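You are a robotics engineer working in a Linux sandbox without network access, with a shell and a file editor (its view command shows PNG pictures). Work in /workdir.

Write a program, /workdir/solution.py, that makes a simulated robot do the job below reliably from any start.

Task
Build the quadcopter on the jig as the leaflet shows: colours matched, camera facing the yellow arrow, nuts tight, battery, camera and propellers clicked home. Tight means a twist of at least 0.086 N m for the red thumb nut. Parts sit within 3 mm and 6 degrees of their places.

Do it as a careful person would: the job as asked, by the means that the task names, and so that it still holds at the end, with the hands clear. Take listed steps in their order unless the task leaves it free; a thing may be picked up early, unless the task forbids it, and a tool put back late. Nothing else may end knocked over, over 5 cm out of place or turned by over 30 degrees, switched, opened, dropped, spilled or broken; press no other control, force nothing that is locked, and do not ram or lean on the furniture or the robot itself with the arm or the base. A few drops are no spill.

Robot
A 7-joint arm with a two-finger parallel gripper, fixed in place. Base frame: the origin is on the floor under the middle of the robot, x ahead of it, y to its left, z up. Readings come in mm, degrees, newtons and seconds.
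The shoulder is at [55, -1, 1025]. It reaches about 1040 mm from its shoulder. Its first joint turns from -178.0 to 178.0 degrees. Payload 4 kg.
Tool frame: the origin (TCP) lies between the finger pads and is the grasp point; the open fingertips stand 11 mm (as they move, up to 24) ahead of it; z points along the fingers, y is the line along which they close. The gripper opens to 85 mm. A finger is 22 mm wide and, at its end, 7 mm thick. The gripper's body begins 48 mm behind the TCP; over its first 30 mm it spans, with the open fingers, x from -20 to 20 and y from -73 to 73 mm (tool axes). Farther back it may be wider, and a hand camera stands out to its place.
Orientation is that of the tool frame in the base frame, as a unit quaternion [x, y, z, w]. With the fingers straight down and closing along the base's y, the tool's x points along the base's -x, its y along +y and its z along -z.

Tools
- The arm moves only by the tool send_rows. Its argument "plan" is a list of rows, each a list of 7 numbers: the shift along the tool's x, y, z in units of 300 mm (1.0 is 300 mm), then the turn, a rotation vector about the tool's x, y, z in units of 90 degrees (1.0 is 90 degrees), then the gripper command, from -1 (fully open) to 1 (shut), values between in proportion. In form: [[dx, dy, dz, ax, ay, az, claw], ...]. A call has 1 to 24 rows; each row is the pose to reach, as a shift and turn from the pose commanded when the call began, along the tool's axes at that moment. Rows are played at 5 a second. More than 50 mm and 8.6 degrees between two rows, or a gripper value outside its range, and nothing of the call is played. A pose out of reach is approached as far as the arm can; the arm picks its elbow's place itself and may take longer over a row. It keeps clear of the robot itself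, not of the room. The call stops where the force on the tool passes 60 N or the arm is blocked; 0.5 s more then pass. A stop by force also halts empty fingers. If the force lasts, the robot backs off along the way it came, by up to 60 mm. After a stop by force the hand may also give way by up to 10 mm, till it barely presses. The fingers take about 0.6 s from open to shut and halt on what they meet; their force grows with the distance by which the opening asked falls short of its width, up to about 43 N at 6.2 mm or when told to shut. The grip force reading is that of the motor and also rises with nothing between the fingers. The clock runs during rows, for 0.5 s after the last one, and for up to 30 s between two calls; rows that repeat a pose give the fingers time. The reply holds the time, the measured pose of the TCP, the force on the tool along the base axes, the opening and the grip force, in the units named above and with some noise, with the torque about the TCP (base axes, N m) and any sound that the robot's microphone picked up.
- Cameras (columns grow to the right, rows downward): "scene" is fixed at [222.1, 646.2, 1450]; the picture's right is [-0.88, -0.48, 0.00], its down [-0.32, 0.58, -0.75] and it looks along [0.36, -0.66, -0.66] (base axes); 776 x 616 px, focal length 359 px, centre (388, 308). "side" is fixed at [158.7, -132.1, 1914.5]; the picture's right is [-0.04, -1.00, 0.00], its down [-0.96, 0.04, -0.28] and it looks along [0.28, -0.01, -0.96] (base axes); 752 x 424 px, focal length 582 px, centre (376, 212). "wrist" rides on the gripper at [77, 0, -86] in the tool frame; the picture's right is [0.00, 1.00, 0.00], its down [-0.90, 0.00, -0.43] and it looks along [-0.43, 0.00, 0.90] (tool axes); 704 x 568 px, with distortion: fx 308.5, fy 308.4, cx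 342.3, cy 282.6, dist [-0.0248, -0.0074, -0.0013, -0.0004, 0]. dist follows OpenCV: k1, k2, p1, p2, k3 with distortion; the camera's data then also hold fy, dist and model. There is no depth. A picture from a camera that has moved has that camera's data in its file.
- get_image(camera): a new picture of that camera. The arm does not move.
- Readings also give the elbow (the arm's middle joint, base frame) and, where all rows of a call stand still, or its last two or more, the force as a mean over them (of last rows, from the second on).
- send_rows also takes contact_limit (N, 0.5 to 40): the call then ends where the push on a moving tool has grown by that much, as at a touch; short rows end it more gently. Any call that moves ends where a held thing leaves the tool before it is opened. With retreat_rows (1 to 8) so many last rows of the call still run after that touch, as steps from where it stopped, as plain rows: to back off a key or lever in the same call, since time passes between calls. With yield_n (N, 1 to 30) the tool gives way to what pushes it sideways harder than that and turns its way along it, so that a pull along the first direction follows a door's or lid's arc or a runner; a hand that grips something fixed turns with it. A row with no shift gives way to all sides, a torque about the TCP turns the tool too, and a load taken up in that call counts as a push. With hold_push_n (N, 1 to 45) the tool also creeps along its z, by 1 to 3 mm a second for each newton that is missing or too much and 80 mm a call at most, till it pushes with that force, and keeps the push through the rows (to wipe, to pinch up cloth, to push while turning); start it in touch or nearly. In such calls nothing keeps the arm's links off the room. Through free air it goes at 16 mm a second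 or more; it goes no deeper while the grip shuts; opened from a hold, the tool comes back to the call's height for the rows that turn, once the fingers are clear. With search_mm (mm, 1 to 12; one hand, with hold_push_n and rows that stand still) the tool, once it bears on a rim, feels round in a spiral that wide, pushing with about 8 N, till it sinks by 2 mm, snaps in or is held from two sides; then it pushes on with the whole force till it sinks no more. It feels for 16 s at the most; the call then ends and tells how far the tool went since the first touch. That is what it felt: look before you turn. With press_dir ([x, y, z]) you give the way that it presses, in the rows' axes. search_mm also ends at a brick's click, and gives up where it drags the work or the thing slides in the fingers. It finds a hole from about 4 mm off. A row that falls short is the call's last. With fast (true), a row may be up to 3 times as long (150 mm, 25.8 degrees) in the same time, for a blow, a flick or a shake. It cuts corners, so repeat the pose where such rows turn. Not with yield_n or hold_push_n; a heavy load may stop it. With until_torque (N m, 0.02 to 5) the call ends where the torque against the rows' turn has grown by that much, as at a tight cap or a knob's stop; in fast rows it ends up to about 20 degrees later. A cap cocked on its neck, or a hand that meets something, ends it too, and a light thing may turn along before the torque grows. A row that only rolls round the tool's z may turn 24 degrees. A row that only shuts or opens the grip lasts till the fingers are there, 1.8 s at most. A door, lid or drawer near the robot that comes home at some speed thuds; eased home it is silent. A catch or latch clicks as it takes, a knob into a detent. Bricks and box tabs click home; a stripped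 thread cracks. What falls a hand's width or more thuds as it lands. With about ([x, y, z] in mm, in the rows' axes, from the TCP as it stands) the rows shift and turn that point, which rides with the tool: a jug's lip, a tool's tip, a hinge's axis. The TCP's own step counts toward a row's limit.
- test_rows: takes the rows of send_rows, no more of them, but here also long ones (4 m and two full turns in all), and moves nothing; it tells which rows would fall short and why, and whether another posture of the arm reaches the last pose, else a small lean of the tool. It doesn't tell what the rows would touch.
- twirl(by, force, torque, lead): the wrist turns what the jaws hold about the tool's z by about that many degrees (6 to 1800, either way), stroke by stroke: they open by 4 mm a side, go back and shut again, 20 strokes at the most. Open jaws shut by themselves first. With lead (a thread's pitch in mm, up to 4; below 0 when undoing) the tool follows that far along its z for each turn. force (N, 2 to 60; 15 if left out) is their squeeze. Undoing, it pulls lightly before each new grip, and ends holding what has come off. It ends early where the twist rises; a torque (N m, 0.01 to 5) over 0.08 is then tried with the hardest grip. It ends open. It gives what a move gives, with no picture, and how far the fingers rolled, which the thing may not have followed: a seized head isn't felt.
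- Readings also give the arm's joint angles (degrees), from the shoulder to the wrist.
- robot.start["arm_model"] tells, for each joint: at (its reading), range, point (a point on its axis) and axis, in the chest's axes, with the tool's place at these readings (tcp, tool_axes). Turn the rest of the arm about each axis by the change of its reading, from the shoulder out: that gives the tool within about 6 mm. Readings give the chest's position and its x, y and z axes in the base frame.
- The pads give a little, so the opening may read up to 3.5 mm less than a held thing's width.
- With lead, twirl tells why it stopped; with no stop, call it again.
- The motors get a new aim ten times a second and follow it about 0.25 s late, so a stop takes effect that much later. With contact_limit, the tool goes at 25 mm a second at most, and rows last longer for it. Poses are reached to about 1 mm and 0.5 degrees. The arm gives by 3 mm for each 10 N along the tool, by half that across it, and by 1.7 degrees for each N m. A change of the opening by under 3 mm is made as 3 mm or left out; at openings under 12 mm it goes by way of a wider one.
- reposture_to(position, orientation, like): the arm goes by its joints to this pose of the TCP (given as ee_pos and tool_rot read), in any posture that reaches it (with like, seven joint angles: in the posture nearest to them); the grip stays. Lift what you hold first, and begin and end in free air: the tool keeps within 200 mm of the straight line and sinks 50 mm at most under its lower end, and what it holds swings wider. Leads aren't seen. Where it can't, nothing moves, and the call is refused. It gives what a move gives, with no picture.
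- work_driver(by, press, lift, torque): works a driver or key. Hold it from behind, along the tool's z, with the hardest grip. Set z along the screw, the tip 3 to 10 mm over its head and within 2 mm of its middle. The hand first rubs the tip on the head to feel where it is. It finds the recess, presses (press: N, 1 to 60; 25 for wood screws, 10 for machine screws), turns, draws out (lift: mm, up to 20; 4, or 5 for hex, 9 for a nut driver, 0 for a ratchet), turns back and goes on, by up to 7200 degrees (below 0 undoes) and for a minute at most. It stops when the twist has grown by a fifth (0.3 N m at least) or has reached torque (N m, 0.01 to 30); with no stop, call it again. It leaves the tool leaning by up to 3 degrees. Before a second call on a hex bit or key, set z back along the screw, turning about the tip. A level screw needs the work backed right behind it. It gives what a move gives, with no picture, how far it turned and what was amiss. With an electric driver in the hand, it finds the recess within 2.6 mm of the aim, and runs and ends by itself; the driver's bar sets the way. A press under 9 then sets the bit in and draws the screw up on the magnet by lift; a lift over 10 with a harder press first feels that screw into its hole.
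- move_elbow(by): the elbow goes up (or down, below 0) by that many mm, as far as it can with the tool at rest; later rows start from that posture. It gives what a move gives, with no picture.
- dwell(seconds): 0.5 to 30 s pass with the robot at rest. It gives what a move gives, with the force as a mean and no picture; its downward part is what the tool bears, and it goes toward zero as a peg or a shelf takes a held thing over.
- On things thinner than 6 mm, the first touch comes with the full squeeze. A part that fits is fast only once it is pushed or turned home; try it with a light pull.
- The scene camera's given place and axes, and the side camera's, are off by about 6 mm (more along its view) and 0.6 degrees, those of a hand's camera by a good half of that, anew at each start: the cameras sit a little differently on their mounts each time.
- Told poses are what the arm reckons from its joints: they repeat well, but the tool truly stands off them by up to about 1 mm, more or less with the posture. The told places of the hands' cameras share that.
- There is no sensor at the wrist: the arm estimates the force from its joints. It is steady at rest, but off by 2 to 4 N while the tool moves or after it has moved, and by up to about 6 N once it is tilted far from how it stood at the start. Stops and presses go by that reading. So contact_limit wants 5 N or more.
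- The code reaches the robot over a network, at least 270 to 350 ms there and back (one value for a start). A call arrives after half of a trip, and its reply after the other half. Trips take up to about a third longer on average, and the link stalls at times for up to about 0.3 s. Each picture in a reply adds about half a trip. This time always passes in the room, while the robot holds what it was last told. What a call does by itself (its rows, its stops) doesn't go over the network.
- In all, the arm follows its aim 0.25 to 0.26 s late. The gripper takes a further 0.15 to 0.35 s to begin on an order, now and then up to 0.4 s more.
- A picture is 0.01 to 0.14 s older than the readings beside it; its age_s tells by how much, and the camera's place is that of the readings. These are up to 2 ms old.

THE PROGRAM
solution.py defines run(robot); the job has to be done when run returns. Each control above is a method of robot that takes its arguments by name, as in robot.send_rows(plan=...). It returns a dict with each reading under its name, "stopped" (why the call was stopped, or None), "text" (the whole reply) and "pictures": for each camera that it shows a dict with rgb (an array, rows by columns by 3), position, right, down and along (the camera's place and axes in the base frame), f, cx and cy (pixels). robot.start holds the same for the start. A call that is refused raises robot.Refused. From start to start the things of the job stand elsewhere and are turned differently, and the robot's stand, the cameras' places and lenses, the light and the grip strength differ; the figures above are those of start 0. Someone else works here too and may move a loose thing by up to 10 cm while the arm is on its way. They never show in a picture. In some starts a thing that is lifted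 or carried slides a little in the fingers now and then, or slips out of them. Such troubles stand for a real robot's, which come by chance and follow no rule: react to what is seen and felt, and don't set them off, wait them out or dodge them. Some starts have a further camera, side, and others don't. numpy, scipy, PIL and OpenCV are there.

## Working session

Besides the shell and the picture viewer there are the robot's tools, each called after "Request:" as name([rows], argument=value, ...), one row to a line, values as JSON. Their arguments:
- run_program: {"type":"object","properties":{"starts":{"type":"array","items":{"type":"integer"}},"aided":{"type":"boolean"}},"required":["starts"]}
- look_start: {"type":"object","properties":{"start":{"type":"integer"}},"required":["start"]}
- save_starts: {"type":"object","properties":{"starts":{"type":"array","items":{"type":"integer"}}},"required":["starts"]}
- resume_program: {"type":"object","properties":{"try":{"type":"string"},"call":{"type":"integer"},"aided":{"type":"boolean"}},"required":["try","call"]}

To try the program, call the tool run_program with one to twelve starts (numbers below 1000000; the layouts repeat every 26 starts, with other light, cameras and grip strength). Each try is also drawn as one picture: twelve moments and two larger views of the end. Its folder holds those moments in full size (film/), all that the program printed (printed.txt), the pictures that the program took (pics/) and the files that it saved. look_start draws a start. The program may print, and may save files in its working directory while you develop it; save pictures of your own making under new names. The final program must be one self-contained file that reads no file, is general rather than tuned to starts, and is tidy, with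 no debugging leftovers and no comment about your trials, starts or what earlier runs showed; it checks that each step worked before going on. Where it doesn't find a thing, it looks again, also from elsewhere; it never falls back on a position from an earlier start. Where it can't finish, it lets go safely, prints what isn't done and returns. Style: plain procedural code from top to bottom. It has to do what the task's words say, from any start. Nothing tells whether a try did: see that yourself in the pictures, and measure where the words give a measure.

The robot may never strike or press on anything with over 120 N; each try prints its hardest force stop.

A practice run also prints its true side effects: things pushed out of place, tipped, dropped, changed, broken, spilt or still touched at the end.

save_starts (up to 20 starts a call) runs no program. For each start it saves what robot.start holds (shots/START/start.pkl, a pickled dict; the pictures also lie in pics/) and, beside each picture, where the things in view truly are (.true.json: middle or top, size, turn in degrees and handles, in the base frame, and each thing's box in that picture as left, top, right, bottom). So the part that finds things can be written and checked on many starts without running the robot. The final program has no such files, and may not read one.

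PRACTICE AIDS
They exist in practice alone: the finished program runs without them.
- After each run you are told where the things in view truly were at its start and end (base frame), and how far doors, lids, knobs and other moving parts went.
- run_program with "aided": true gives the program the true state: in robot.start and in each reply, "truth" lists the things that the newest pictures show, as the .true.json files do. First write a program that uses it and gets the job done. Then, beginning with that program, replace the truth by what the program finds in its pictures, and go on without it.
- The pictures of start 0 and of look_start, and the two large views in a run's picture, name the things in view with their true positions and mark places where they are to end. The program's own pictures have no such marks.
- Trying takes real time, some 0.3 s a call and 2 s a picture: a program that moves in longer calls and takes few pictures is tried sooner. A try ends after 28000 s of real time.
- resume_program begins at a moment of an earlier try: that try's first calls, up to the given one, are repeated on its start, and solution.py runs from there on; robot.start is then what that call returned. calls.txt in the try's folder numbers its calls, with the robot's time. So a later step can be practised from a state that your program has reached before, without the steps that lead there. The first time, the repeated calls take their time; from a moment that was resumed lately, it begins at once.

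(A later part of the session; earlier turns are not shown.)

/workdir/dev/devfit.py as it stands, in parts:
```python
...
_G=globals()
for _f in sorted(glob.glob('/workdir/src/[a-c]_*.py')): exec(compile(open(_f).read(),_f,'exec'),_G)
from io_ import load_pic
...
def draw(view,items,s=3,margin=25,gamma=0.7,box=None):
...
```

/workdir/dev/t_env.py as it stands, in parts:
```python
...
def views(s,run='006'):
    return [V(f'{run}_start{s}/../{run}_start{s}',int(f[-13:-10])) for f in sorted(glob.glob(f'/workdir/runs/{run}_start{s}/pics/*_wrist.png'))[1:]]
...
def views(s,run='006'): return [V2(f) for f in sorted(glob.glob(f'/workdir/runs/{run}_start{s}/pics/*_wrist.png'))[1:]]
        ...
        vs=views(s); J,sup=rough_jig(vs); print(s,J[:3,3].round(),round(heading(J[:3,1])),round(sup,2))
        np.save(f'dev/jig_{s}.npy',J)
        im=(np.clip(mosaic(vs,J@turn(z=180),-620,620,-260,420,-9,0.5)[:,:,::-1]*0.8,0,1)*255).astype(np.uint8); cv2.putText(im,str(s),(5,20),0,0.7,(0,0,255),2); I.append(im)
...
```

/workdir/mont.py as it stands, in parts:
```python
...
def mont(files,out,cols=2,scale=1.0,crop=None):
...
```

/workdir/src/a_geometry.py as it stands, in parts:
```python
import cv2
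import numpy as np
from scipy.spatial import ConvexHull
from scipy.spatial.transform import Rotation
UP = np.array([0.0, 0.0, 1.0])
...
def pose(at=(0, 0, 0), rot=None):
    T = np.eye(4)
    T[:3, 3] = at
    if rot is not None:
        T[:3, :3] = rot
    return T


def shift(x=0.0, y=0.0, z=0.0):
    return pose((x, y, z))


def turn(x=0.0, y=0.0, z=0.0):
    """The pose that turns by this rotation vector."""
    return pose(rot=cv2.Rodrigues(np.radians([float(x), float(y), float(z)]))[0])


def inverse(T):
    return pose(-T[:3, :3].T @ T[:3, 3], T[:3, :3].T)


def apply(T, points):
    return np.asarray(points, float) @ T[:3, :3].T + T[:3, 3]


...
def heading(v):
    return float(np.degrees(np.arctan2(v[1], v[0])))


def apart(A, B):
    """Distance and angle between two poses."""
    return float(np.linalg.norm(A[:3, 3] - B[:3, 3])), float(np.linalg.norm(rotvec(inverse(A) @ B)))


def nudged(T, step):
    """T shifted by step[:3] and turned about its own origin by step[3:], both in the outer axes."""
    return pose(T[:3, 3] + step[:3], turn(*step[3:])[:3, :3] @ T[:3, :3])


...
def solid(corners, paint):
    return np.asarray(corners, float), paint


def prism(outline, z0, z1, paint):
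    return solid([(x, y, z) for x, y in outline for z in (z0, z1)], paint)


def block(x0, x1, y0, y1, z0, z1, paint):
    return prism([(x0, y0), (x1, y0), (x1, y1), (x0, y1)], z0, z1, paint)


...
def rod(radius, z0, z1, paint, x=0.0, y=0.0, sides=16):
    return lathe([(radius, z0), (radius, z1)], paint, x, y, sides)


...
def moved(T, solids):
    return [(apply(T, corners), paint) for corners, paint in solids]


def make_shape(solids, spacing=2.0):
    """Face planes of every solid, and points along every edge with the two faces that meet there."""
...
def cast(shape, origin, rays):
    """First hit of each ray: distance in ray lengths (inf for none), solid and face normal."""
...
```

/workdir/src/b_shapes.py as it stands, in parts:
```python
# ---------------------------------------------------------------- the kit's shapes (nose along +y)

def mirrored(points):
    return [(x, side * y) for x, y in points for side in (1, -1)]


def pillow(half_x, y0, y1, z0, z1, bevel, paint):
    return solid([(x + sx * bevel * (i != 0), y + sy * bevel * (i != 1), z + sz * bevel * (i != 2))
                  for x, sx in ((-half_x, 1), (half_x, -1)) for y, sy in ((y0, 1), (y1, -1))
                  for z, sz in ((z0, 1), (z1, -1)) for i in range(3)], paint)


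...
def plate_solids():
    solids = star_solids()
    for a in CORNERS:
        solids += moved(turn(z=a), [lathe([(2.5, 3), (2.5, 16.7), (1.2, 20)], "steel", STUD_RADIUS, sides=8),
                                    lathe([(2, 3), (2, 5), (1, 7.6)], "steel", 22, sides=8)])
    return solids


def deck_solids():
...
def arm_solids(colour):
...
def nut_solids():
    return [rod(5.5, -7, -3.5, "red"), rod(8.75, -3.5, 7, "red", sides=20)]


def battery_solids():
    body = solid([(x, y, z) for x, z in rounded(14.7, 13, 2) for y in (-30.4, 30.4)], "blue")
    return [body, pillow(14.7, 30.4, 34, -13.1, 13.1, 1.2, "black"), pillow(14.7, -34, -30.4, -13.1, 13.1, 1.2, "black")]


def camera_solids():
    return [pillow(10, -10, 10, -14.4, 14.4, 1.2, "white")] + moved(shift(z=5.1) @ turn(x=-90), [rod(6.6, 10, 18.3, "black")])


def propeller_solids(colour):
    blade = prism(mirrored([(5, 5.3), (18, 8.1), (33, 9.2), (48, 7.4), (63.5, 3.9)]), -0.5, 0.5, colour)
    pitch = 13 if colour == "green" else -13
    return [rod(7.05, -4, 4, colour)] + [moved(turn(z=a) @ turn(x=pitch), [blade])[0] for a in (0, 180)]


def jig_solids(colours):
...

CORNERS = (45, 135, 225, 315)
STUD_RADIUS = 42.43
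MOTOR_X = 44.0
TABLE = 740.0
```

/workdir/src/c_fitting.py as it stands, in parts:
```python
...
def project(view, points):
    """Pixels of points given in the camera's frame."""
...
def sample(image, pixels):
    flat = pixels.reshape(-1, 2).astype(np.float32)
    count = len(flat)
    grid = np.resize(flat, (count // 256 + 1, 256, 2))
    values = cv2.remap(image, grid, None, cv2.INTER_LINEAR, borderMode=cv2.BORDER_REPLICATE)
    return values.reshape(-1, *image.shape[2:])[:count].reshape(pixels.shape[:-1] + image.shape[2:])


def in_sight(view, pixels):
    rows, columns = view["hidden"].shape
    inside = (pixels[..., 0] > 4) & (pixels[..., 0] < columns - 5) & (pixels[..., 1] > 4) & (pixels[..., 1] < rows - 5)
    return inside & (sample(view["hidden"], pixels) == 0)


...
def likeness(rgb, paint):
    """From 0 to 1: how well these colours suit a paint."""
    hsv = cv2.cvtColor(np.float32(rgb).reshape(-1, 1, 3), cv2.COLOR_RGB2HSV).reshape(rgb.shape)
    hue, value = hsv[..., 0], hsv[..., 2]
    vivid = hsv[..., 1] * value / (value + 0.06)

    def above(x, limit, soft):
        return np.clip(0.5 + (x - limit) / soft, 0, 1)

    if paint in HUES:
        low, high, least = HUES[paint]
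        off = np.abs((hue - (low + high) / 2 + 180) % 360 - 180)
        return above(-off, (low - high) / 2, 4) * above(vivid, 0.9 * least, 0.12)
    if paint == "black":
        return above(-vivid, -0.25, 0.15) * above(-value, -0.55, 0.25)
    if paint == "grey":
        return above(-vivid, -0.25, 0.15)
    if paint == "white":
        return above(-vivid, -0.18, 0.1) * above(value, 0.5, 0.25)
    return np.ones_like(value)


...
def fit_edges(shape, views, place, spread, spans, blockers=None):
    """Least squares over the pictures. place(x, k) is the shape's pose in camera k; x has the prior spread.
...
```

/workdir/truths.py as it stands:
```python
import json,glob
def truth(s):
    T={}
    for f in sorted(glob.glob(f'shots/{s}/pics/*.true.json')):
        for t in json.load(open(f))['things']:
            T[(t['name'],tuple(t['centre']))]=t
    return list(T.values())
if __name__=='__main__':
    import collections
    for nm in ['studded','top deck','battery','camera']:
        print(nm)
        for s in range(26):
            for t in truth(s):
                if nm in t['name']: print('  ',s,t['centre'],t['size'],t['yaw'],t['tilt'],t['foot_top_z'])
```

View /workdir/view/m.png

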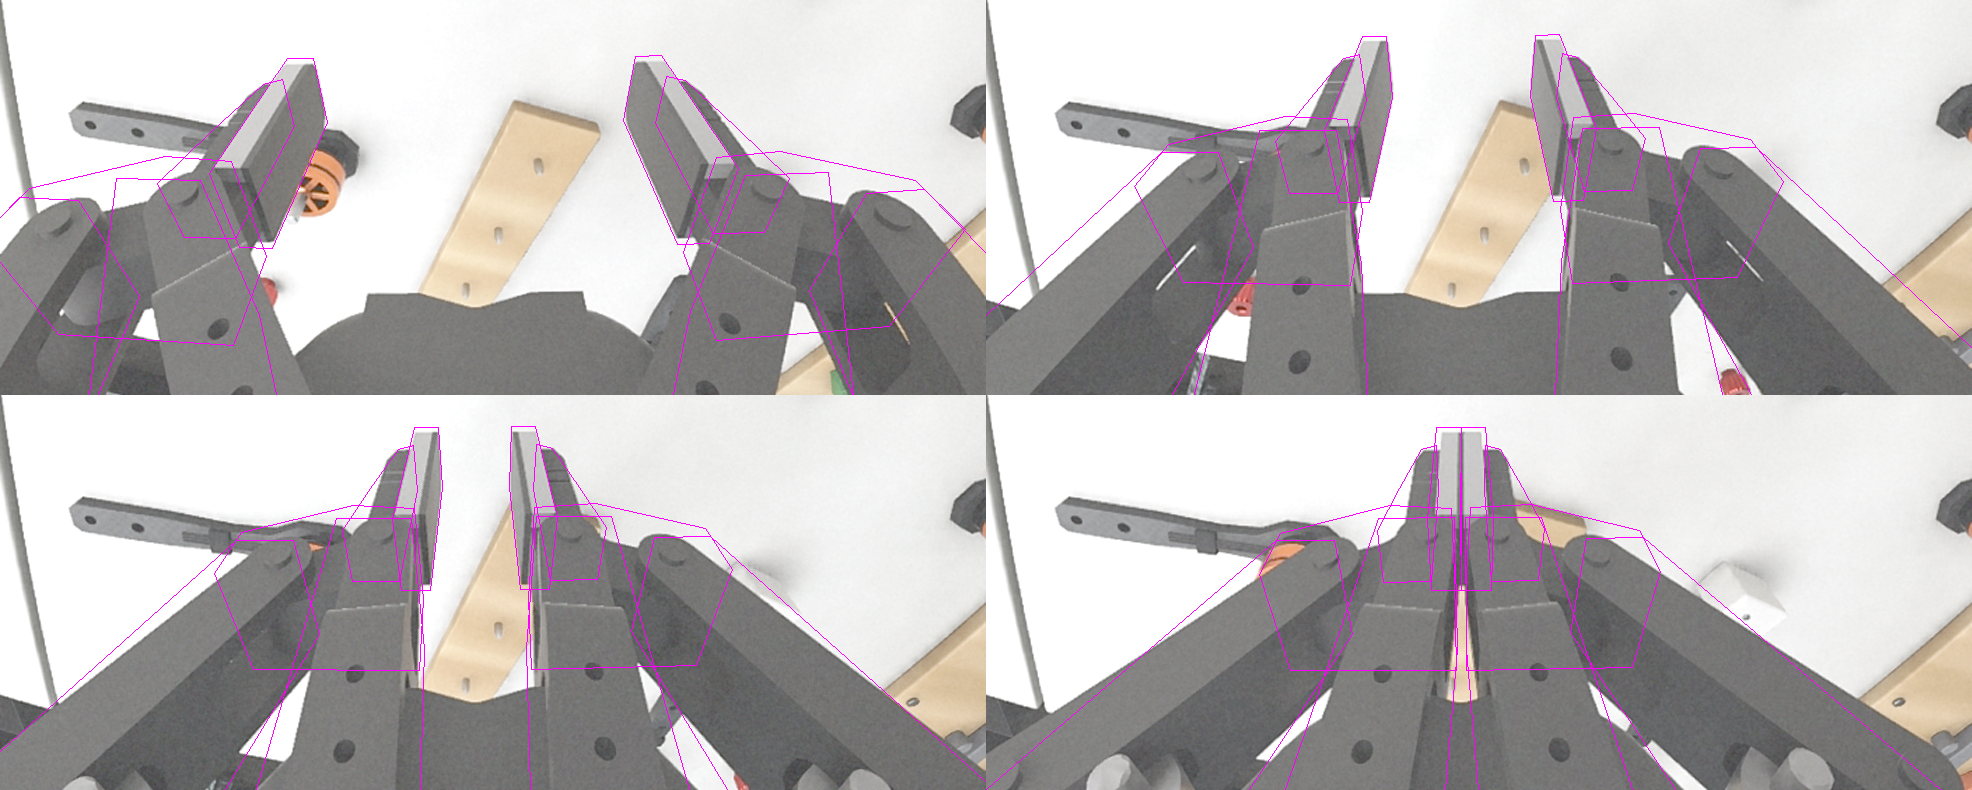

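```bash
cd /workdir && python - <<'E'
s=open('src/b_shapes.py').read()
s=s.replace('''CORNERS = (45, 135, 225, 315)
STUD_RADIUS = 42.43
MOTOR_X = 44.0
TABLE = 740.0
''','''def leaflet_solids():
    """The leaning sheet with its tan pictures; the origin is the middle of its lower edge."""
    pictures = [[(68, 15), (129, 15), (129, 76), (68, 76)], [(-145, 27), (-84, 9), (-58, 57), (-118, 76)],
                [(-203, 93), (98, 93), (98, 160), (-203, 160)]]
    sheet = solid([(x, y, z) for x in (-211, 211) for y, z in ((0, 0), (150, 260), (190, 0))], "paper")
    return [sheet] + moved(turn(x=60), [prism(outline, 0, 0.5, "wood") for outline in pictures])


def tip_reach(gap):
    """How far the fingertips stand ahead of the TCP."""
    return np.sqrt(57.5 ** 2 - (gap / 2 - 5.7) ** 2) - 33.7


def finger_solids(gap, room=0.0):
    h, t = gap / 2, tip_reach(gap)
    links = [(11, [(h, t), (h + 7, t), (h + 7, t - 38), (h, t - 38)]),
             (8, [(h + 7, t - 5), (h + 11, t - 7), (h + 13, t - 24), (h + 18, t - 38), (h + 7, t - 38)]),
             (14, [(h + 2, t - 38), (h + 15, t - 38), (h + 35, t - 44), (h + 35, t - 55), (h + 1, t - 55)]),
             (19.5, [(h + 1, t - 47), (h + 15, t - 47), (20, -95), (6, -95)]),
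             (14, [(h + 24, t - 47), (h + 36, t - 47), (73, -78), (70, -95), (52, -95)])]
    finger = [solid([(x, y + room * (y > h + 3), z) for y, z in section for x in (-half - room, half + room)], "hand")
              for half, section in links]
    return finger + moved(turn(z=180), finger) + [block(-20, 20, -45, 45, -80, -50, "hand")]


@functools.lru_cache(maxsize=None)
def hand_shape(gap, room=0.0):
    """Fingers, wrist and hand camera in the tool frame, with this much room to the sides."""
    return make_shape(finger_solids(gap, room) + [rod(48, -330, -78, "hand", sides=8), block(40, 102, -24, 24, -125, -72, "hand"),
                                                  block(40, 100, -50, 50, -190, -125, "hand"),
                                                  block(-66, -40, -24, 24, -130, -80, "hand")], 6.0)
''')
s='''# ---------------------------------------------------------------- the kit's shapes (nose along +y)

CORNERS = (45, 135, 225, 315)
STUD_RADIUS = 42.43
MOTOR_X = 44.0
TABLE = 740.0

'''+s.split('\n',1)[1]
open('src/b_shapes.py','w').write(s)
s=open('src/a_geometry.py').read()
s=s.replace('import cv2\nimport numpy as np\n','import functools\nfrom types import SimpleNamespace\n\nimport cv2\nimport numpy as np\nfrom scipy.ndimage import distance_transform_edt\n')
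open('src/a_geometry.py','w').write(s)
E
cat > src/d_kit.py <<'E'
# ---------------------------------------------------------------- the kinds of things

UPRIGHT, OVER = np.eye(4), turn(x=180)
ON_SIDES, ON_ENDS = [turn(y=90), turn(y=-90)], [turn(x=90), turn(x=-90)]


def spread_out(points, count):
    return points[np.random.default_rng(0).permutation(len(points))[:count]]


def make_lie(shape, T, key, period):
    """A way of lying on a level top, with points on each paint and beside it as seen from above."""
    T = shift(z=-apply(T, shape["corners"])[:, 2].min()) @ T
    pitch = max(1.2, shape["radius"] / 35)
    axis = np.arange(-shape["radius"] - 6 * pitch, shape["radius"] + 6 * pitch, pitch)
    grid = np.stack(np.meshgrid(axis, axis, [0.0]), -1)[:, :, 0]
    eye = 1e5 * UP
    reach, which, _ = cast(shape, apply(inverse(T), eye), (grid - eye).reshape(-1, 3) @ T[:3, :3])
    paints = np.where(np.isfinite(reach), shape["paint"][which], "").reshape(grid.shape[:2])
    heights = (eye[2] * (1 - np.minimum(reach, 1))).reshape(paints.shape)
    probes, mark = [], None
    for paint in sorted(set(paints.ravel()) & (set(HUES) | {"black", "white"})):
        outside, nearest = distance_transform_edt(paints != paint, return_indices=True)
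        depth = distance_transform_edt(paints == paint)
        points = grid + heights[tuple(nearest)][..., None] * UP
        beside = spread_out(points[(outside >= 2.5) & (outside <= 5)], 40)
        if paint == "white":
            probes.append(("rim", spread_out(points[depth == 1], 40), beside))
            beside = beside[:0]
        probes.append((paint, spread_out(points[depth > 0], 40), beside))
        if paint == key:
            middle = np.linalg.norm(points - points[depth > 0].mean(axis=0), axis=2)
            mark = points.reshape(-1, 3)[(depth - 0.01 * middle).argmax()]
    step = np.clip(400 / shape["radius"], 4, 10)
    return {"pose": T, "probes": probes, "mark": mark, "yaws": np.arange(0, period, step)}


def jaw(centre, across, width, half_length, half_height, bite, cost=0.0, skews=(0,)):
    """Two faces to pinch: their middle, the heading of the line between them, their size and the best bite."""
    return [{"at": shift(*centre) @ turn(z=across - 90 + flip), "width": width, "half": (half_length, half_height),
             "bite": bite, "cost": cost, "skews": skews} for flip in (0, 180)]


def make_kind(solids, key, period=360, turns=(), heights=(0,), jaws=(), entry=0.0):
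    """key: the paint that gives it away; period: its symmetry; turns: its other ways of lying;
    heights: what it may lie on; entry: how far above its place it first meets anything."""
    shape = make_shape(solids, 2.0 if len(jaws) else 4.0)
    lies = [make_lie(shape, UPRIGHT, key, period)] + [make_lie(shape, T, key, 360) for T in turns]
    return {"shape": shape, "key": key, "period": period, "lies": lies, "heights": heights, "jaws": jaws, "entry": entry}


def make_kit():
    ends = jaw((0, 57, 1.5), 0, 36, 11, 1.5, 6, 1.0) + jaw((0, -57, 1.5), 0, 36, 11, 1.5, 6, 1.0)
    lobes = [j for a in CORNERS for j in jaw(apply(turn(z=a), (49, 0, 1.5)), a + 90, 20, 6, 1.5, 5, 3.0)]
    walls = jaw((0, 0, 7.5), 0, 36.8, 11, 4.5, 8) + [j for a in (0, 90) for j in jaw((0, 55, 7), a, 27, 11, 3.9, 7, 1.0)]
    kit = {"jig": make_kind(jig_solids(("green", "orange") * 2), "yellow"),
           "leaflet": make_kind(leaflet_solids(), "wood"),
           "plate": make_kind(plate_solids(), "black", 180, [OVER], (0, 9, 18),
                              jaw((0, 0, 1.5), 0, 50.3, 0, 1.5, 6) + ends + lobes, 7),
           "deck": make_kind(deck_solids(), "black", 360, [OVER], (0, 9, 18), walls + [dict(j, cost=3.0) for j in ends], 9),
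           "nut": make_kind(nut_solids(), "red", 1, [OVER, ON_SIDES[0]], (0, 9),
                            [j for a in range(0, 180, 15) for j in jaw((0, 0, 1.75), a, 17.5, 0, 5.2, 9)], 9),
           "battery": make_kind(battery_solids(), "blue", 180, ON_SIDES + [OVER], (0, 9),
                                jaw((0, 0, 0), 0, 29.4, 11, 11, 14) + jaw((0, 0, 0), 90, 68, 11, 12, 14, 2.0), 9),
           "camera": make_kind(camera_solids(), "black", 360, ON_SIDES + [OVER, ON_ENDS[0]], (0, 9),
                               jaw((0, 0, 2), 0, 20, 9, 11, 15) + jaw((0, 4.15, 5.1), 90, 28.3, 4.5, 4.5, 12, 0.5), 8)}
    for colour in ("green", "orange"):
        beam = [j for x, width, cost in ((4, 13.8, 0), (-14, 16, 1.0)) for j in jaw((x, 0, 2.5), 90, width, 9, 2.5, 5, cost)]
        bell = [j for a in range(0, 180, 15) for j in jaw((MOTOR_X, 0, 17.9), a, 28, 0, 5.5, 10, 2.0)]
        kit[colour + " arm"] = make_kind(arm_solids(colour), colour, 360, ON_ENDS, (0, 9), beam + bell, 17)
        kit[colour + " propeller"] = make_kind(propeller_solids(colour), colour, 180, (), (0, 9, 20),
                                               jaw((0, 0, 0), 90, 14.1, 0, 4, 7, skews=range(-24, 25, 4)), 13)
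    return kit
E
cat > src/e_finding.py <<'E'
# ---------------------------------------------------------------- finding things in pictures

def cover(view, mask, solids, T, margin):
    """Marks where these solids show at pose T (camera frame)."""
    for corners, _ in solids:
        points = apply(T, corners)
        if points[:, 2].max() > 10:
            hull = cv2.convexHull(np.int32(project(view, points).round()))
            cv2.fillConvexPoly(mask, hull, 1)
            cv2.polylines(mask, [hull], True, 1, 2 * margin + 1)


def paint_map(view, paint, others):
    """How well each pixel suits a paint that none of the other things accounts for; nan where hidden."""
    if paint == "rim":
        grey = cv2.GaussianBlur(view["rgb"].mean(axis=2), (0, 0), 0.8)
        values = np.minimum(np.hypot(*np.gradient(grey)) / 0.03, 1)
    else:
        values = likeness(view["rgb"], paint)
    taken = np.zeros_like(view["hidden"])
    for other in others:
        solids = [s for s in other["kind"]["shape"]["solids"] if s[1] == paint or (s[1], paint) == ("grey", "black")]
        cover(view, taken, solids, inverse(view["pose"]) @ other["pose"], 2)
    values = np.float32(np.where(view["hidden"], np.nan, values * (1 - taken)))
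    values[[0, -1]] = values[:, [0, -1]] = np.nan
    return values


def shown(views, maps, points):
    """The mean of the maps at these places, the nearer pictures counting more; nan where none shows them."""
    total, weights = np.zeros(points.shape[:-1], np.float32), np.zeros(points.shape[:-1], np.float32)
    for view, values in zip(views, maps):
        T = np.float32(inverse(view["pose"]))
        local = np.float32(points) @ T[:3, :3].T + T[:3, 3]
        value = sample(values, project(view, local))
        weight = np.where(np.isnan(value), 0, (400 / np.linalg.norm(local, axis=-1)) ** 4)
        total += np.nan_to_num(value) * weight
        weights += weight
    return total / np.where(weights > 0.03, weights, np.nan)


def colour_scores(views, maps, probes, poses):
    """From 0 to 1 for each pose: every paint is where it should be and not beside it."""
    scores = np.ones(len(poses))
    for paint, inside, beside in probes:
        points = np.vstack([inside, beside]) @ poses[:, :3, :3].transpose(0, 2, 1) + poses[:, None, :3, 3]
        values = shown(views, maps[paint], points)
        seen = np.isfinite(values)
        on, off = (np.nansum(values[:, part], axis=1) / np.maximum(seen[:, part].sum(axis=1), 1 + least)
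                   for part, least in ((slice(len(inside)), 0.7 * len(inside)), (slice(len(inside), None), 0)))
        scores *= np.maximum(on - 0.7 * off, 0.02) ** (1 / len(probes))
    return scores


def guesses(kind, lies, views, others, area, count):
    """The likeliest poses with the key paint over the area (points on the table), best first."""
    paints = {paint for lie in lies for paint, _, _ in lie["probes"]}
    maps = {paint: [paint_map(view, paint, others) for view in views] for paint in paints}
    found = []
    for lie in lies:
        marks = np.vstack([area + (height + lie["mark"][2]) * UP for height in kind["heights"]])
        suits = np.nan_to_num(shown(views, maps[kind["key"]], marks))
        marks = marks[suits > 0.35]
        turned = np.array([turn(z=yaw) @ pose(-lie["mark"]) for yaw in lie["yaws"]])
        poses = np.repeat(turned[None], len(marks), axis=0)
        poses[..., :3, 3] += marks[:, None]
        poses = poses.reshape(-1, 4, 4)
        for stride, keep in ((4, 3000), (1, 600)):
            probes = [(paint, inside[::stride], beside[::stride]) for paint, inside, beside in lie["probes"]]
            scores = np.concatenate([[]] + [colour_scores(views, maps, probes, poses[i:i + 8000])
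                                            for i in range(0, len(poses), 8000)])
            order = np.argsort(-scores)[:keep]
            poses, scores = poses[order], scores[order]
        found += [(score, T @ lie["pose"], lie) for score, T in zip(scores, poses) if score > 0.2]
    best = []
    for score, T, lie in sorted(found, key=lambda f: -f[0]):
        if not any(lie is old and np.linalg.norm((T - U)[:3, 3]) < 4 + kind["shape"]["radius"] / 5 and T[:3, 1] @ U[:3, 1] > 0.95
                   for _, U, old in best):
            best.append((score, T, lie))
            if len(best) == count:
                break
    return best


def fit_pose(kind, views, T, spread, spans, others=()):
    """The pose near T that fits the pictures' edges, and the share of its outline that they bear out."""
    shape = kind["shape"]
    near = [o for o in others
            if np.linalg.norm((o["pose"] - T)[:3, 3]) < o["kind"]["shape"]["radius"] + shape["radius"] + 30]
    cameras = [inverse(view["pose"]) for view in views]
    blockers = [[(o["kind"]["shape"], camera @ o["pose"]) for o in near] for camera in cameras]
    x, support, _ = fit_edges(shape, views, lambda x, k: cameras[k] @ nudged(T, x), spread, spans, blockers)
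    return nudged(T, x), support


def best_views(views, point, count):
    """The nearest pictures that show a place."""
    seeing = [v for v in views if in_sight(v, project(v, apply(inverse(v["pose"]), [point])))[0]]
    return sorted(seeing, key=lambda v: np.linalg.norm(v["pose"][:3, 3] - point))[:count]


def patch(T, x0, x1, y0, y1, pitch):
    """A grid of points on the table, laid out along T's axes."""
    points = apply(T, np.stack(np.meshgrid(np.arange(x0, x1, pitch), np.arange(y0, y1, pitch), [0]), -1).reshape(-1, 3))
    points[:, 2] = TABLE
    return points
E
sed -i "s/\[a-c\]_/[a-z]_/" dev/devfit.py
cat > dev/t_find.py <<'E'
from t_env import *
import time
np.set_printoptions(precision=1,suppress=True,linewidth=200)
t0=time.time(); kit=make_kit(); print('kit',time.time()-t0)
ims=[]
for s in map(int,sys.argv[1:]):
    vs=views(s); things=[]; t0=time.time()
    g=guesses(kit['jig'],kit['jig']['lies'],vs,[],patch(np.eye(4),150,800,-500,600,6),3)
    J,sup=fit_pose(kit['jig'],best_views(vs,g[0][1][:3,3],3),g[0][1],[9,9,.1,.01,.01,4],(8,5,3))
    print(s,'jig',[round(a[0],2) for a in g],round(sup,2),np.array(apart(J,np.load(f'dev/jig_{s}.npy'))),round(time.time()-t0,1)); things.append(dict(kind=kit['jig'],pose=J)); t0=time.time()
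    g=guesses(kit['leaflet'],kit['leaflet']['lies'],vs,things,patch(J,-300,300,-450,-180,8),3)
    L,sup=fit_pose(kit['leaflet'],best_views(vs,g[0][1][:3,3],3),g[0][1],[9,9,.1,.01,.01,4],(10,6,3))
    print('  leaf',[round(a[0],2) for a in g],round(sup,2),(inverse(J)@L)[:3,3],round(heading((inverse(J)@L)[:3,1])),np.array(apart(L,g[0][1])),round(time.time()-t0,1))
    v=best_views(vs,L[:3,3],1)[0]
    ims.append(draw(v,[(kit['leaflet']['shape'],inverse(v['pose'])@L)],500))
    for v in vs: cover(v,v['hidden'],kit['leaflet']['shape']['solids'][:1],inverse(v['pose'])@L,3)
    area=patch(J,-580,580,-340,205,3.5); T=truth(s)
    for name,tn,n in (('green propeller','green two',2),('orange propeller','orange two',2),('green arm','green motor',2),('orange arm','orange motor',2),('battery','battery',1),('nut','nut',4),('deck','deck',1),('plate','plate',1),('camera','camera',1)):
        k=kit[name]; t0=time.time(); lies=k['lies'][:3] if name=='camera' else k['lies'][:1]
        g=guesses(k,lies,vs,things,area,n*3+3); t1=time.time(); out=[]; new=[]
        fits=[]
        for sc,P,lie in g:
            sp=[5,5,5,5,5,5] if name in('deck','plate') else [4,4,2,.3,.3,5]
            Q,sup=fit_pose(k,best_views(vs,P[:3,3],2),P,sp,(6,4,2)); fits.append((sc,sup,Q))
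        for sc,sup,Q in sorted(fits,key=lambda f:-f[0]*(f[1]+.3)):
            if any(np.linalg.norm((Q-o['pose'])[:3,3])<max(15,k['shape']['radius']*.5) for o in new): continue
            c=apply(Q,(k['shape']['corners'].max(0)+k['shape']['corners'].min(0))/2)
            e=min(np.linalg.norm(c-t['centre']) for t in T if tn in t['name'])
            out.append('%.2f/%.2f e%.0f'%(sc,sup,e)+(' |' if len(new)==n-1 else '')); new.append(dict(kind=k,pose=Q))
        things+=new[:n]
        print('  ',name,' '.join(out[:n+2]),' t %.1f %.1f'%(t1-t0,time.time()-t1))
mont(ims,'view/m.png',3)
E
python dev/t_find.py 1 7 9
```

```text
kit 0.3030416965484619
1 jig [np.float64(0.86)] 0.65 [0.2 0. ] 0.5
  leaf [np.float64(0.51), np.float64(0.41), np.float64(0.4)] 0.43 [  -0.9 -234.7   -8.9] -100 [4. 1.] 0.3
   green propeller 0.87/0.88 e8 0.77/0.95 e5 |  t 0.4 0.1
   orange propeller 0.86/0.92 e6 0.85/0.88 e8 |  t 0.4 0.1
   green arm 0.79/0.87 e8 0.65/0.85 e5 | 0.47/0.39 e77 0.45/0.30 e50  t 0.4 0.1
   orange arm 0.69/0.80 e5 0.68/0.66 e1 |  t 0.3 0.1
   battery 0.35/0.81 e3 | 0.23/0.19 e21 0.21/0.06 e21  t 0.3 0.1
   nut 0.84/0.92 e2 0.82/0.77 e2 0.79/0.76 e2 0.77/0.68 e2 |  t 0.1 0.1
   deck 0.58/0.71 e3 |  t 4.4 0.2
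   plate 0.76/0.77 e7 | 0.62/0.18 e48  t 0.8 0.1
   camera 0.69/0.86 e4 | 0.64/0.35 e707 0.61/0.36 e623  t 3.8 0.0
7 jig [np.float64(0.88)] 0.72 [0.8 0.1] 0.5
  leaf [np.float64(0.44), np.float64(0.42), np.float64(0.42)] 0.07 [  60.2 -389.3   -9. ] 108 [1.8 0.1] 0.3
   green propeller 0.87/0.93 e6 0.85/0.96 e4 |  t 0.3 0.1
   orange propeller 0.94/0.95 e6 0.90/0.94 e4 |  t 0.3 0.1
   green arm 0.80/0.91 e6 0.54/0.93 e4 | 0.40/0.37 e84 0.39/0.35 e67  t 0.3 0.1
   orange arm 0.85/0.77 e4 0.68/0.71 e5 |  t 0.4 0.1
   battery 0.59/0.67 e4 | 0.31/0.14 e21  t 0.3 0.1
   nut 0.84/1.00 e3 0.95/0.85 e3 0.92/0.78 e4 0.91/0.79 e4 |  t 0.1 0.1
   deck 0.66/0.67 e5 |  t 3.6 0.2
   plate 0.84/0.77 e3 | 0.66/0.15 e41  t 0.7 0.1
   camera 0.78/0.76 e3 |  t 3.7 0.0
9 jig [np.float64(0.84)] 0.49 [0.1 0. ] 0.6
  leaf [np.float64(0.37), np.float64(0.35), np.float64(0.31)] 0.07 [-163.9 -334.5   -9. ] -23 [10.6  1.5] 0.2
   green propeller 0.92/0.77 e5 0.86/0.84 e4 |  t 0.3 0.1
   orange propeller 0.91/0.83 e4 0.85/0.74 e3 |  t 0.4 0.1
   green arm 0.52/0.91 e6 0.58/0.76 e9 | 0.44/0.25 e60  t 0.3 0.1
   orange arm 0.66/0.81 e6 0.67/0.75 e7 |  t 0.4 0.2
   battery 0.25/0.14 e13 |  t 0.3 0.0
   nut 0.91/0.89 e5 0.69/0.79 e12 0.71/0.64 e5 0.63/0.71 e4 |  t 0.1 0.1
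   deck 0.45/0.53 e6 |  t 5.4 0.2
   plate 0.77/0.71 e7 |  t 1.1 0.2
   camera 0.59/0.66 e6 | 0.57/0.42 e272 0.58/0.10 e169  t 4.7 0.0
```

```bash
cd /workdir && cat > dev/t_maps.py <<'E'
from t_env import *
ims=[]
for s in (7,9,14):
    vs=views(s); J=np.load(f'dev/jig_{s}.npy')
    v=best_views(vs,apply(J,(0,-280,40)),1)[0]
    ims.append((np.clip(v['rgb'][:420,:,::-1]*0.8,0,1)*255).astype(np.uint8))
    ims.append((np.dstack([likeness(v['rgb'],p) for p in ('blue','black','wood')])[:420]*255).astype(np.uint8))
for s in (1,9,7,3,5,15):
    vs=views(s); c=[t['centre'] for t in truth(s) if 'batt' in t['name']][0]; v=best_views(vs,c,1)[0]
    u=project(v,apply(inverse(v['pose']),c)).astype(int); r=v['rgb'][max(0,u[1]-40):u[1]+40,max(0,u[0]-40):u[0]+40]
    ims.append(cv2.resize(np.hstack([(np.clip(r[...,::-1]*0.8,0,1)*255).astype(np.uint8),(np.dstack([likeness(r,p) for p in ('blue','black','wood')])*255).astype(np.uint8)]),(704,352),interpolation=cv2.INTER_NEAREST))
mont(ims,'view/m.png',4,0.65)
E
python dev/t_maps.py
```

```text
(no output)
```

View /workdir/view/m.png

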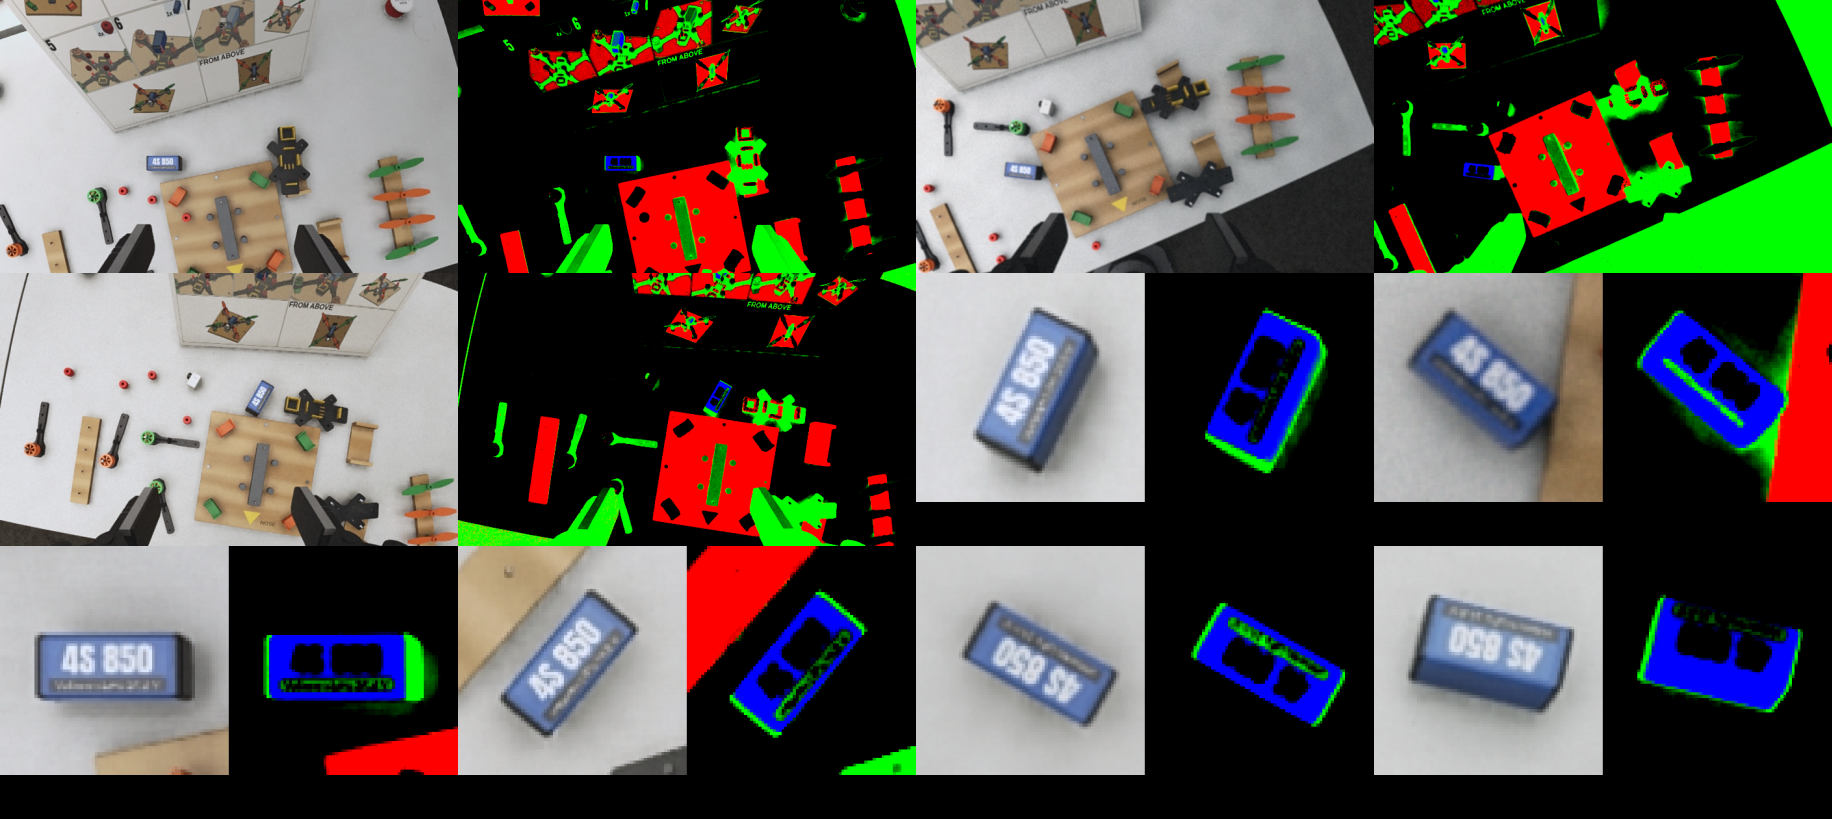

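```bash
cd /workdir && python - <<'E'
import re
def sub(f,a,b):
    s=open(f).read(); assert a in s,(f,a); open(f,'w').write(s.replace(a,b))
sub('src/b_shapes.py','''    return [body, pillow(14.7, 30.4, 34, -13.1, 13.1, 1.2, "black"), pillow(14.7, -34, -30.4, -13.1, 13.1, 1.2, "black")]''','''    cap = [pillow(14.7, 30.4, 34, -13.1, 13.1, 1.2, "dark")]
    return [body] + cap + moved(turn(z=180), cap)''')
sub('src/c_fitting.py','''    if paint == "grey":''','''    if paint == "dark":
        return above(-value, -0.6, 0.25)
    if paint == "grey":''')
sub('src/c_fitting.py','''        if paint == "black":
            rows''','''        if paint in ("black", "dark"):
            rows''')
sub('src/e_finding.py','''    taken = np''','''    if paint in PRINTED:
        values = cv2.morphologyEx(values, cv2.MORPH_CLOSE, np.ones((PRINTED[paint],) * 2))
    taken = np''')
sub('src/e_finding.py','''def cover(''','''PRINTED = {"blue": 35, "wood": 13}  # paints that bear print, and its width in pixels


def cover(''')
sub('src/e_finding.py','''(s[1], paint) == ("grey", "black")]''','''(paint == "black" and s[1] in ("grey", "dark"))]''')
sub('dev/t_find.py',"kit['leaflet']['lies'],vs","[dict(kit['leaflet']['lies'][0],yaws=heading(J[:3,0])+np.arange(150,211,3))],vs")
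sub('dev/t_find.py',"[round(a[0],2) for a in g]","[round(float(a[0]),2) for a in g]")
E
cat > /workdir/sub.py <<'E'
def sub(f,a,b,n=1):
    f=__import__('glob').glob('/workdir/src/'+f+'_*.py')[0] if len(f)==1 else f
    s=open(f).read(); assert s.count(a)>=1,('missing',f,a); assert n==0 or s.count(a)==n,('count',s.count(a),f,a); open(f,'w').write(s.replace(a,b))
E
python dev/t_find.py 1 3 5 7 8 9 10 14 15 20 22 24 | grep -v "propeller\| arm\|jig"
```

```text
kit 0.30305051803588867
  leaf [0.68, 0.39, 0.37] 0.43 [  -0.9 -234.7   -8.9] -100 [3.7 0.8] 0.2
   battery 0.82/0.89 e3 |  t 0.2 0.1
   nut 0.84/0.92 e2 0.82/0.77 e2 0.79/0.76 e2 0.77/0.68 e2 |  t 0.1 0.1
   deck 0.58/0.71 e3 |  t 4.0 0.2
   plate 0.76/0.77 e7 | 0.62/0.18 e48  t 0.9 0.1
   camera 0.69/0.86 e4 | 0.64/0.35 e707 0.61/0.36 e623  t 3.7 0.0
  leaf [0.74, 0.44, 0.4] 0.49 [  78.9 -228.9   -9. ] -91 [3.  1.1] 0.2
   battery 0.79/0.94 e6 |  t 0.2 0.1
   nut 0.89/0.91 e1 0.83/1.00 e9 0.73/0.78 e4 0.65/0.83 e4 |  t 0.1 0.1
   deck 0.58/0.70 e7 |  t 4.7 0.2
   plate 0.89/0.88 e9 | 0.61/0.32 e289  t 1.0 0.1
   camera 0.64/0.91 e6 | 0.59/0.39 e821 0.60/0.22 e810  t 5.0 0.0
  leaf [0.72, 0.46, 0.44] 0.25 [  25.  -265.6   -9.1] -90 [3.2 3.1] 0.2
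   battery 0.94/0.96 e2 |  t 0.2 0.0
   nut 0.95/0.94 e9 0.84/0.72 e1 0.88/0.67 e4 0.87/0.56 e2 |  t 0.1 0.1
   deck 0.60/0.55 e1 |  t 4.6 0.2
   plate 0.76/0.52 e4 | 0.65/0.16 e502 0.62/0.08 e491  t 0.9 0.1
   camera 0.63/0.68 e5 | 0.57/0.21 e427 0.56/0.07 e415  t 4.3 0.0
  leaf [0.68, 0.39, 0.39] 0.22 [ -15.9 -265.    -9. ] -86 [3.  1.7] 0.2
   battery 0.90/0.80 e7 |  t 0.2 0.1
   nut 0.84/1.00 e3 0.95/0.85 e3 0.92/0.78 e4 0.91/0.79 e4 |  t 0.1 0.1
   deck 0.66/0.67 e5 |  t 3.9 0.2
   plate 0.84/0.77 e3 | 0.66/0.15 e41  t 0.7 0.1
   camera 0.78/0.76 e3 |  t 3.8 0.0
  leaf [0.72, 0.41, 0.41] 0.45 [  -7.7 -251.7   -8.9] -84 [5.9 2.5] 0.2
   battery 0.69/0.66 e7 |  t 0.2 0.1
   nut 0.86/0.94 e6 0.61/0.64 e3 0.61/0.62 e3 0.53/0.69 e3 |  t 0.1 0.1
   deck 0.53/0.57 e7 | 0.27/0.10 e45  t 4.4 0.2
   plate 0.80/0.65 e8 | 0.54/0.15 e454  t 0.9 0.2
   camera 0.68/0.76 e4 | 0.54/0.16 e434  t 4.0 0.1
  leaf [0.58, 0.35, 0.32] 0.32 [  18.3 -252.8   -9. ] -97 [10.9  3.6] 0.2
   battery 0.77/0.71 e7 |  t 0.2 0.1
   nut 0.91/0.89 e5 0.69/0.79 e12 0.71/0.64 e5 0.63/0.71 e4 |  t 0.1 0.1
   deck 0.45/0.53 e6 |  t 5.0 0.3
   plate 0.77/0.71 e7 |  t 1.1 0.2
   camera 0.59/0.66 e6 | 0.57/0.42 e272 0.56/0.41 e378  t 4.3 0.0
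  leaf [0.63, 0.39, 0.35] 0.34 [ -69.  -260.1   -9. ] -84 [4.7 3.5] 0.2
   battery 0.54/0.54 e5 | 0.48/0.19 e22  t 0.2 0.1
   nut 0.83/0.82 e9 0.70/0.77 e3 0.73/0.66 e3 0.67/0.71 e3 |  t 0.1 0.1
   deck 0.64/0.49 e6 |  t 4.0 0.2
   plate 0.89/0.92 e10 |  t 0.9 0.1
   camera 0.64/0.69 e6 | 0.58/0.38 e689  t 4.4 0.1
  leaf [0.83, 0.5, 0.48] 0.44 [   0.6 -271.7   -9. ] -85 [2.7 0.7] 0.2
   battery 0.68/0.92 e7 |  t 0.2 0.1
   nut 0.68/0.64 e3 0.65/0.66 e3 0.66/0.63 e3 0.66/0.60 e3 | 0.46/0.48 e14 0.44/0.40 e14  t 0.1 0.1
   deck 0.53/0.66 e9 |  t 4.6 0.2
   plate 0.91/0.95 e10 | 0.64/0.36 e308  t 0.9 0.1
   camera 0.57/0.41 e671 | 0.56/0.41 e684  t 4.6 0.0
  leaf [0.58, 0.4, 0.34] 0.26 [-102.8 -217.5   -9. ] -92 [1.3 1.2] 0.2
   battery 0.76/0.66 e9 |  t 0.2 0.1
   nut 0.84/1.00 e6 0.96/0.79 e5 0.91/0.65 e5 0.76/0.72 e10 |  t 0.1 0.1
   deck 0.43/0.77 e7 | 0.26/0.03 e53  t 4.0 0.1
   plate 0.88/0.96 e6 |  t 0.9 0.1
   camera 0.68/0.68 e4 | 0.58/0.35 e930 0.59/0.22 e19  t 3.4 0.1
  leaf [0.72, 0.39, 0.36] 0.33 [ -31.8 -268.6   -9. ] -97 [4.9 3.8] 0.2
   battery 0.91/0.82 e9 |  t 0.2 0.1
   nut 0.82/1.00 e4 0.90/0.76 e5 0.91/0.72 e5 0.94/0.68 e5 |  t 0.1 0.1
   deck 0.65/0.64 e6 |  t 5.5 0.3
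   plate 0.84/0.84 e4 | 0.58/0.31 e331  t 1.1 0.2
   camera 0.66/0.83 e8 | 0.62/0.28 e19  t 4.9 0.1
  leaf [0.58, 0.4, 0.39] 0.26 [  71.3 -255.5   -9.1] -93 [4.1 3. ] 0.2
   battery 0.72/0.75 e6 |  t 0.2 0.1
   nut 0.98/0.84 e5 0.97/0.79 e5 0.87/0.89 e4 0.91/0.82 e6 |  t 0.1 0.1
   deck 0.63/0.62 e6 |  t 4.6 0.3
   plate 0.82/0.77 e4 |  t 1.0 0.1
   camera 0.73/0.87 e5 |  t 3.5 0.1
  leaf [0.74, 0.52, 0.42] 0.51 [   0.3 -264.6   -8.9] -93 [1.  0.2] 0.2
   battery 0.82/0.85 e6 |  t 0.2 0.1
   nut 0.62/0.67 e4 0.60/0.67 e4 0.64/0.59 e3 0.58/0.54 e4 |  t 0.1 0.1
   deck 0.51/0.60 e12 |  t 5.5 0.3
   plate 0.82/0.77 e11 |  t 1.1 0.2
   camera 0.52/0.31 e366 | 0.56/0.24 e570 0.52/0.26 e362  t 4.8 0.0
```

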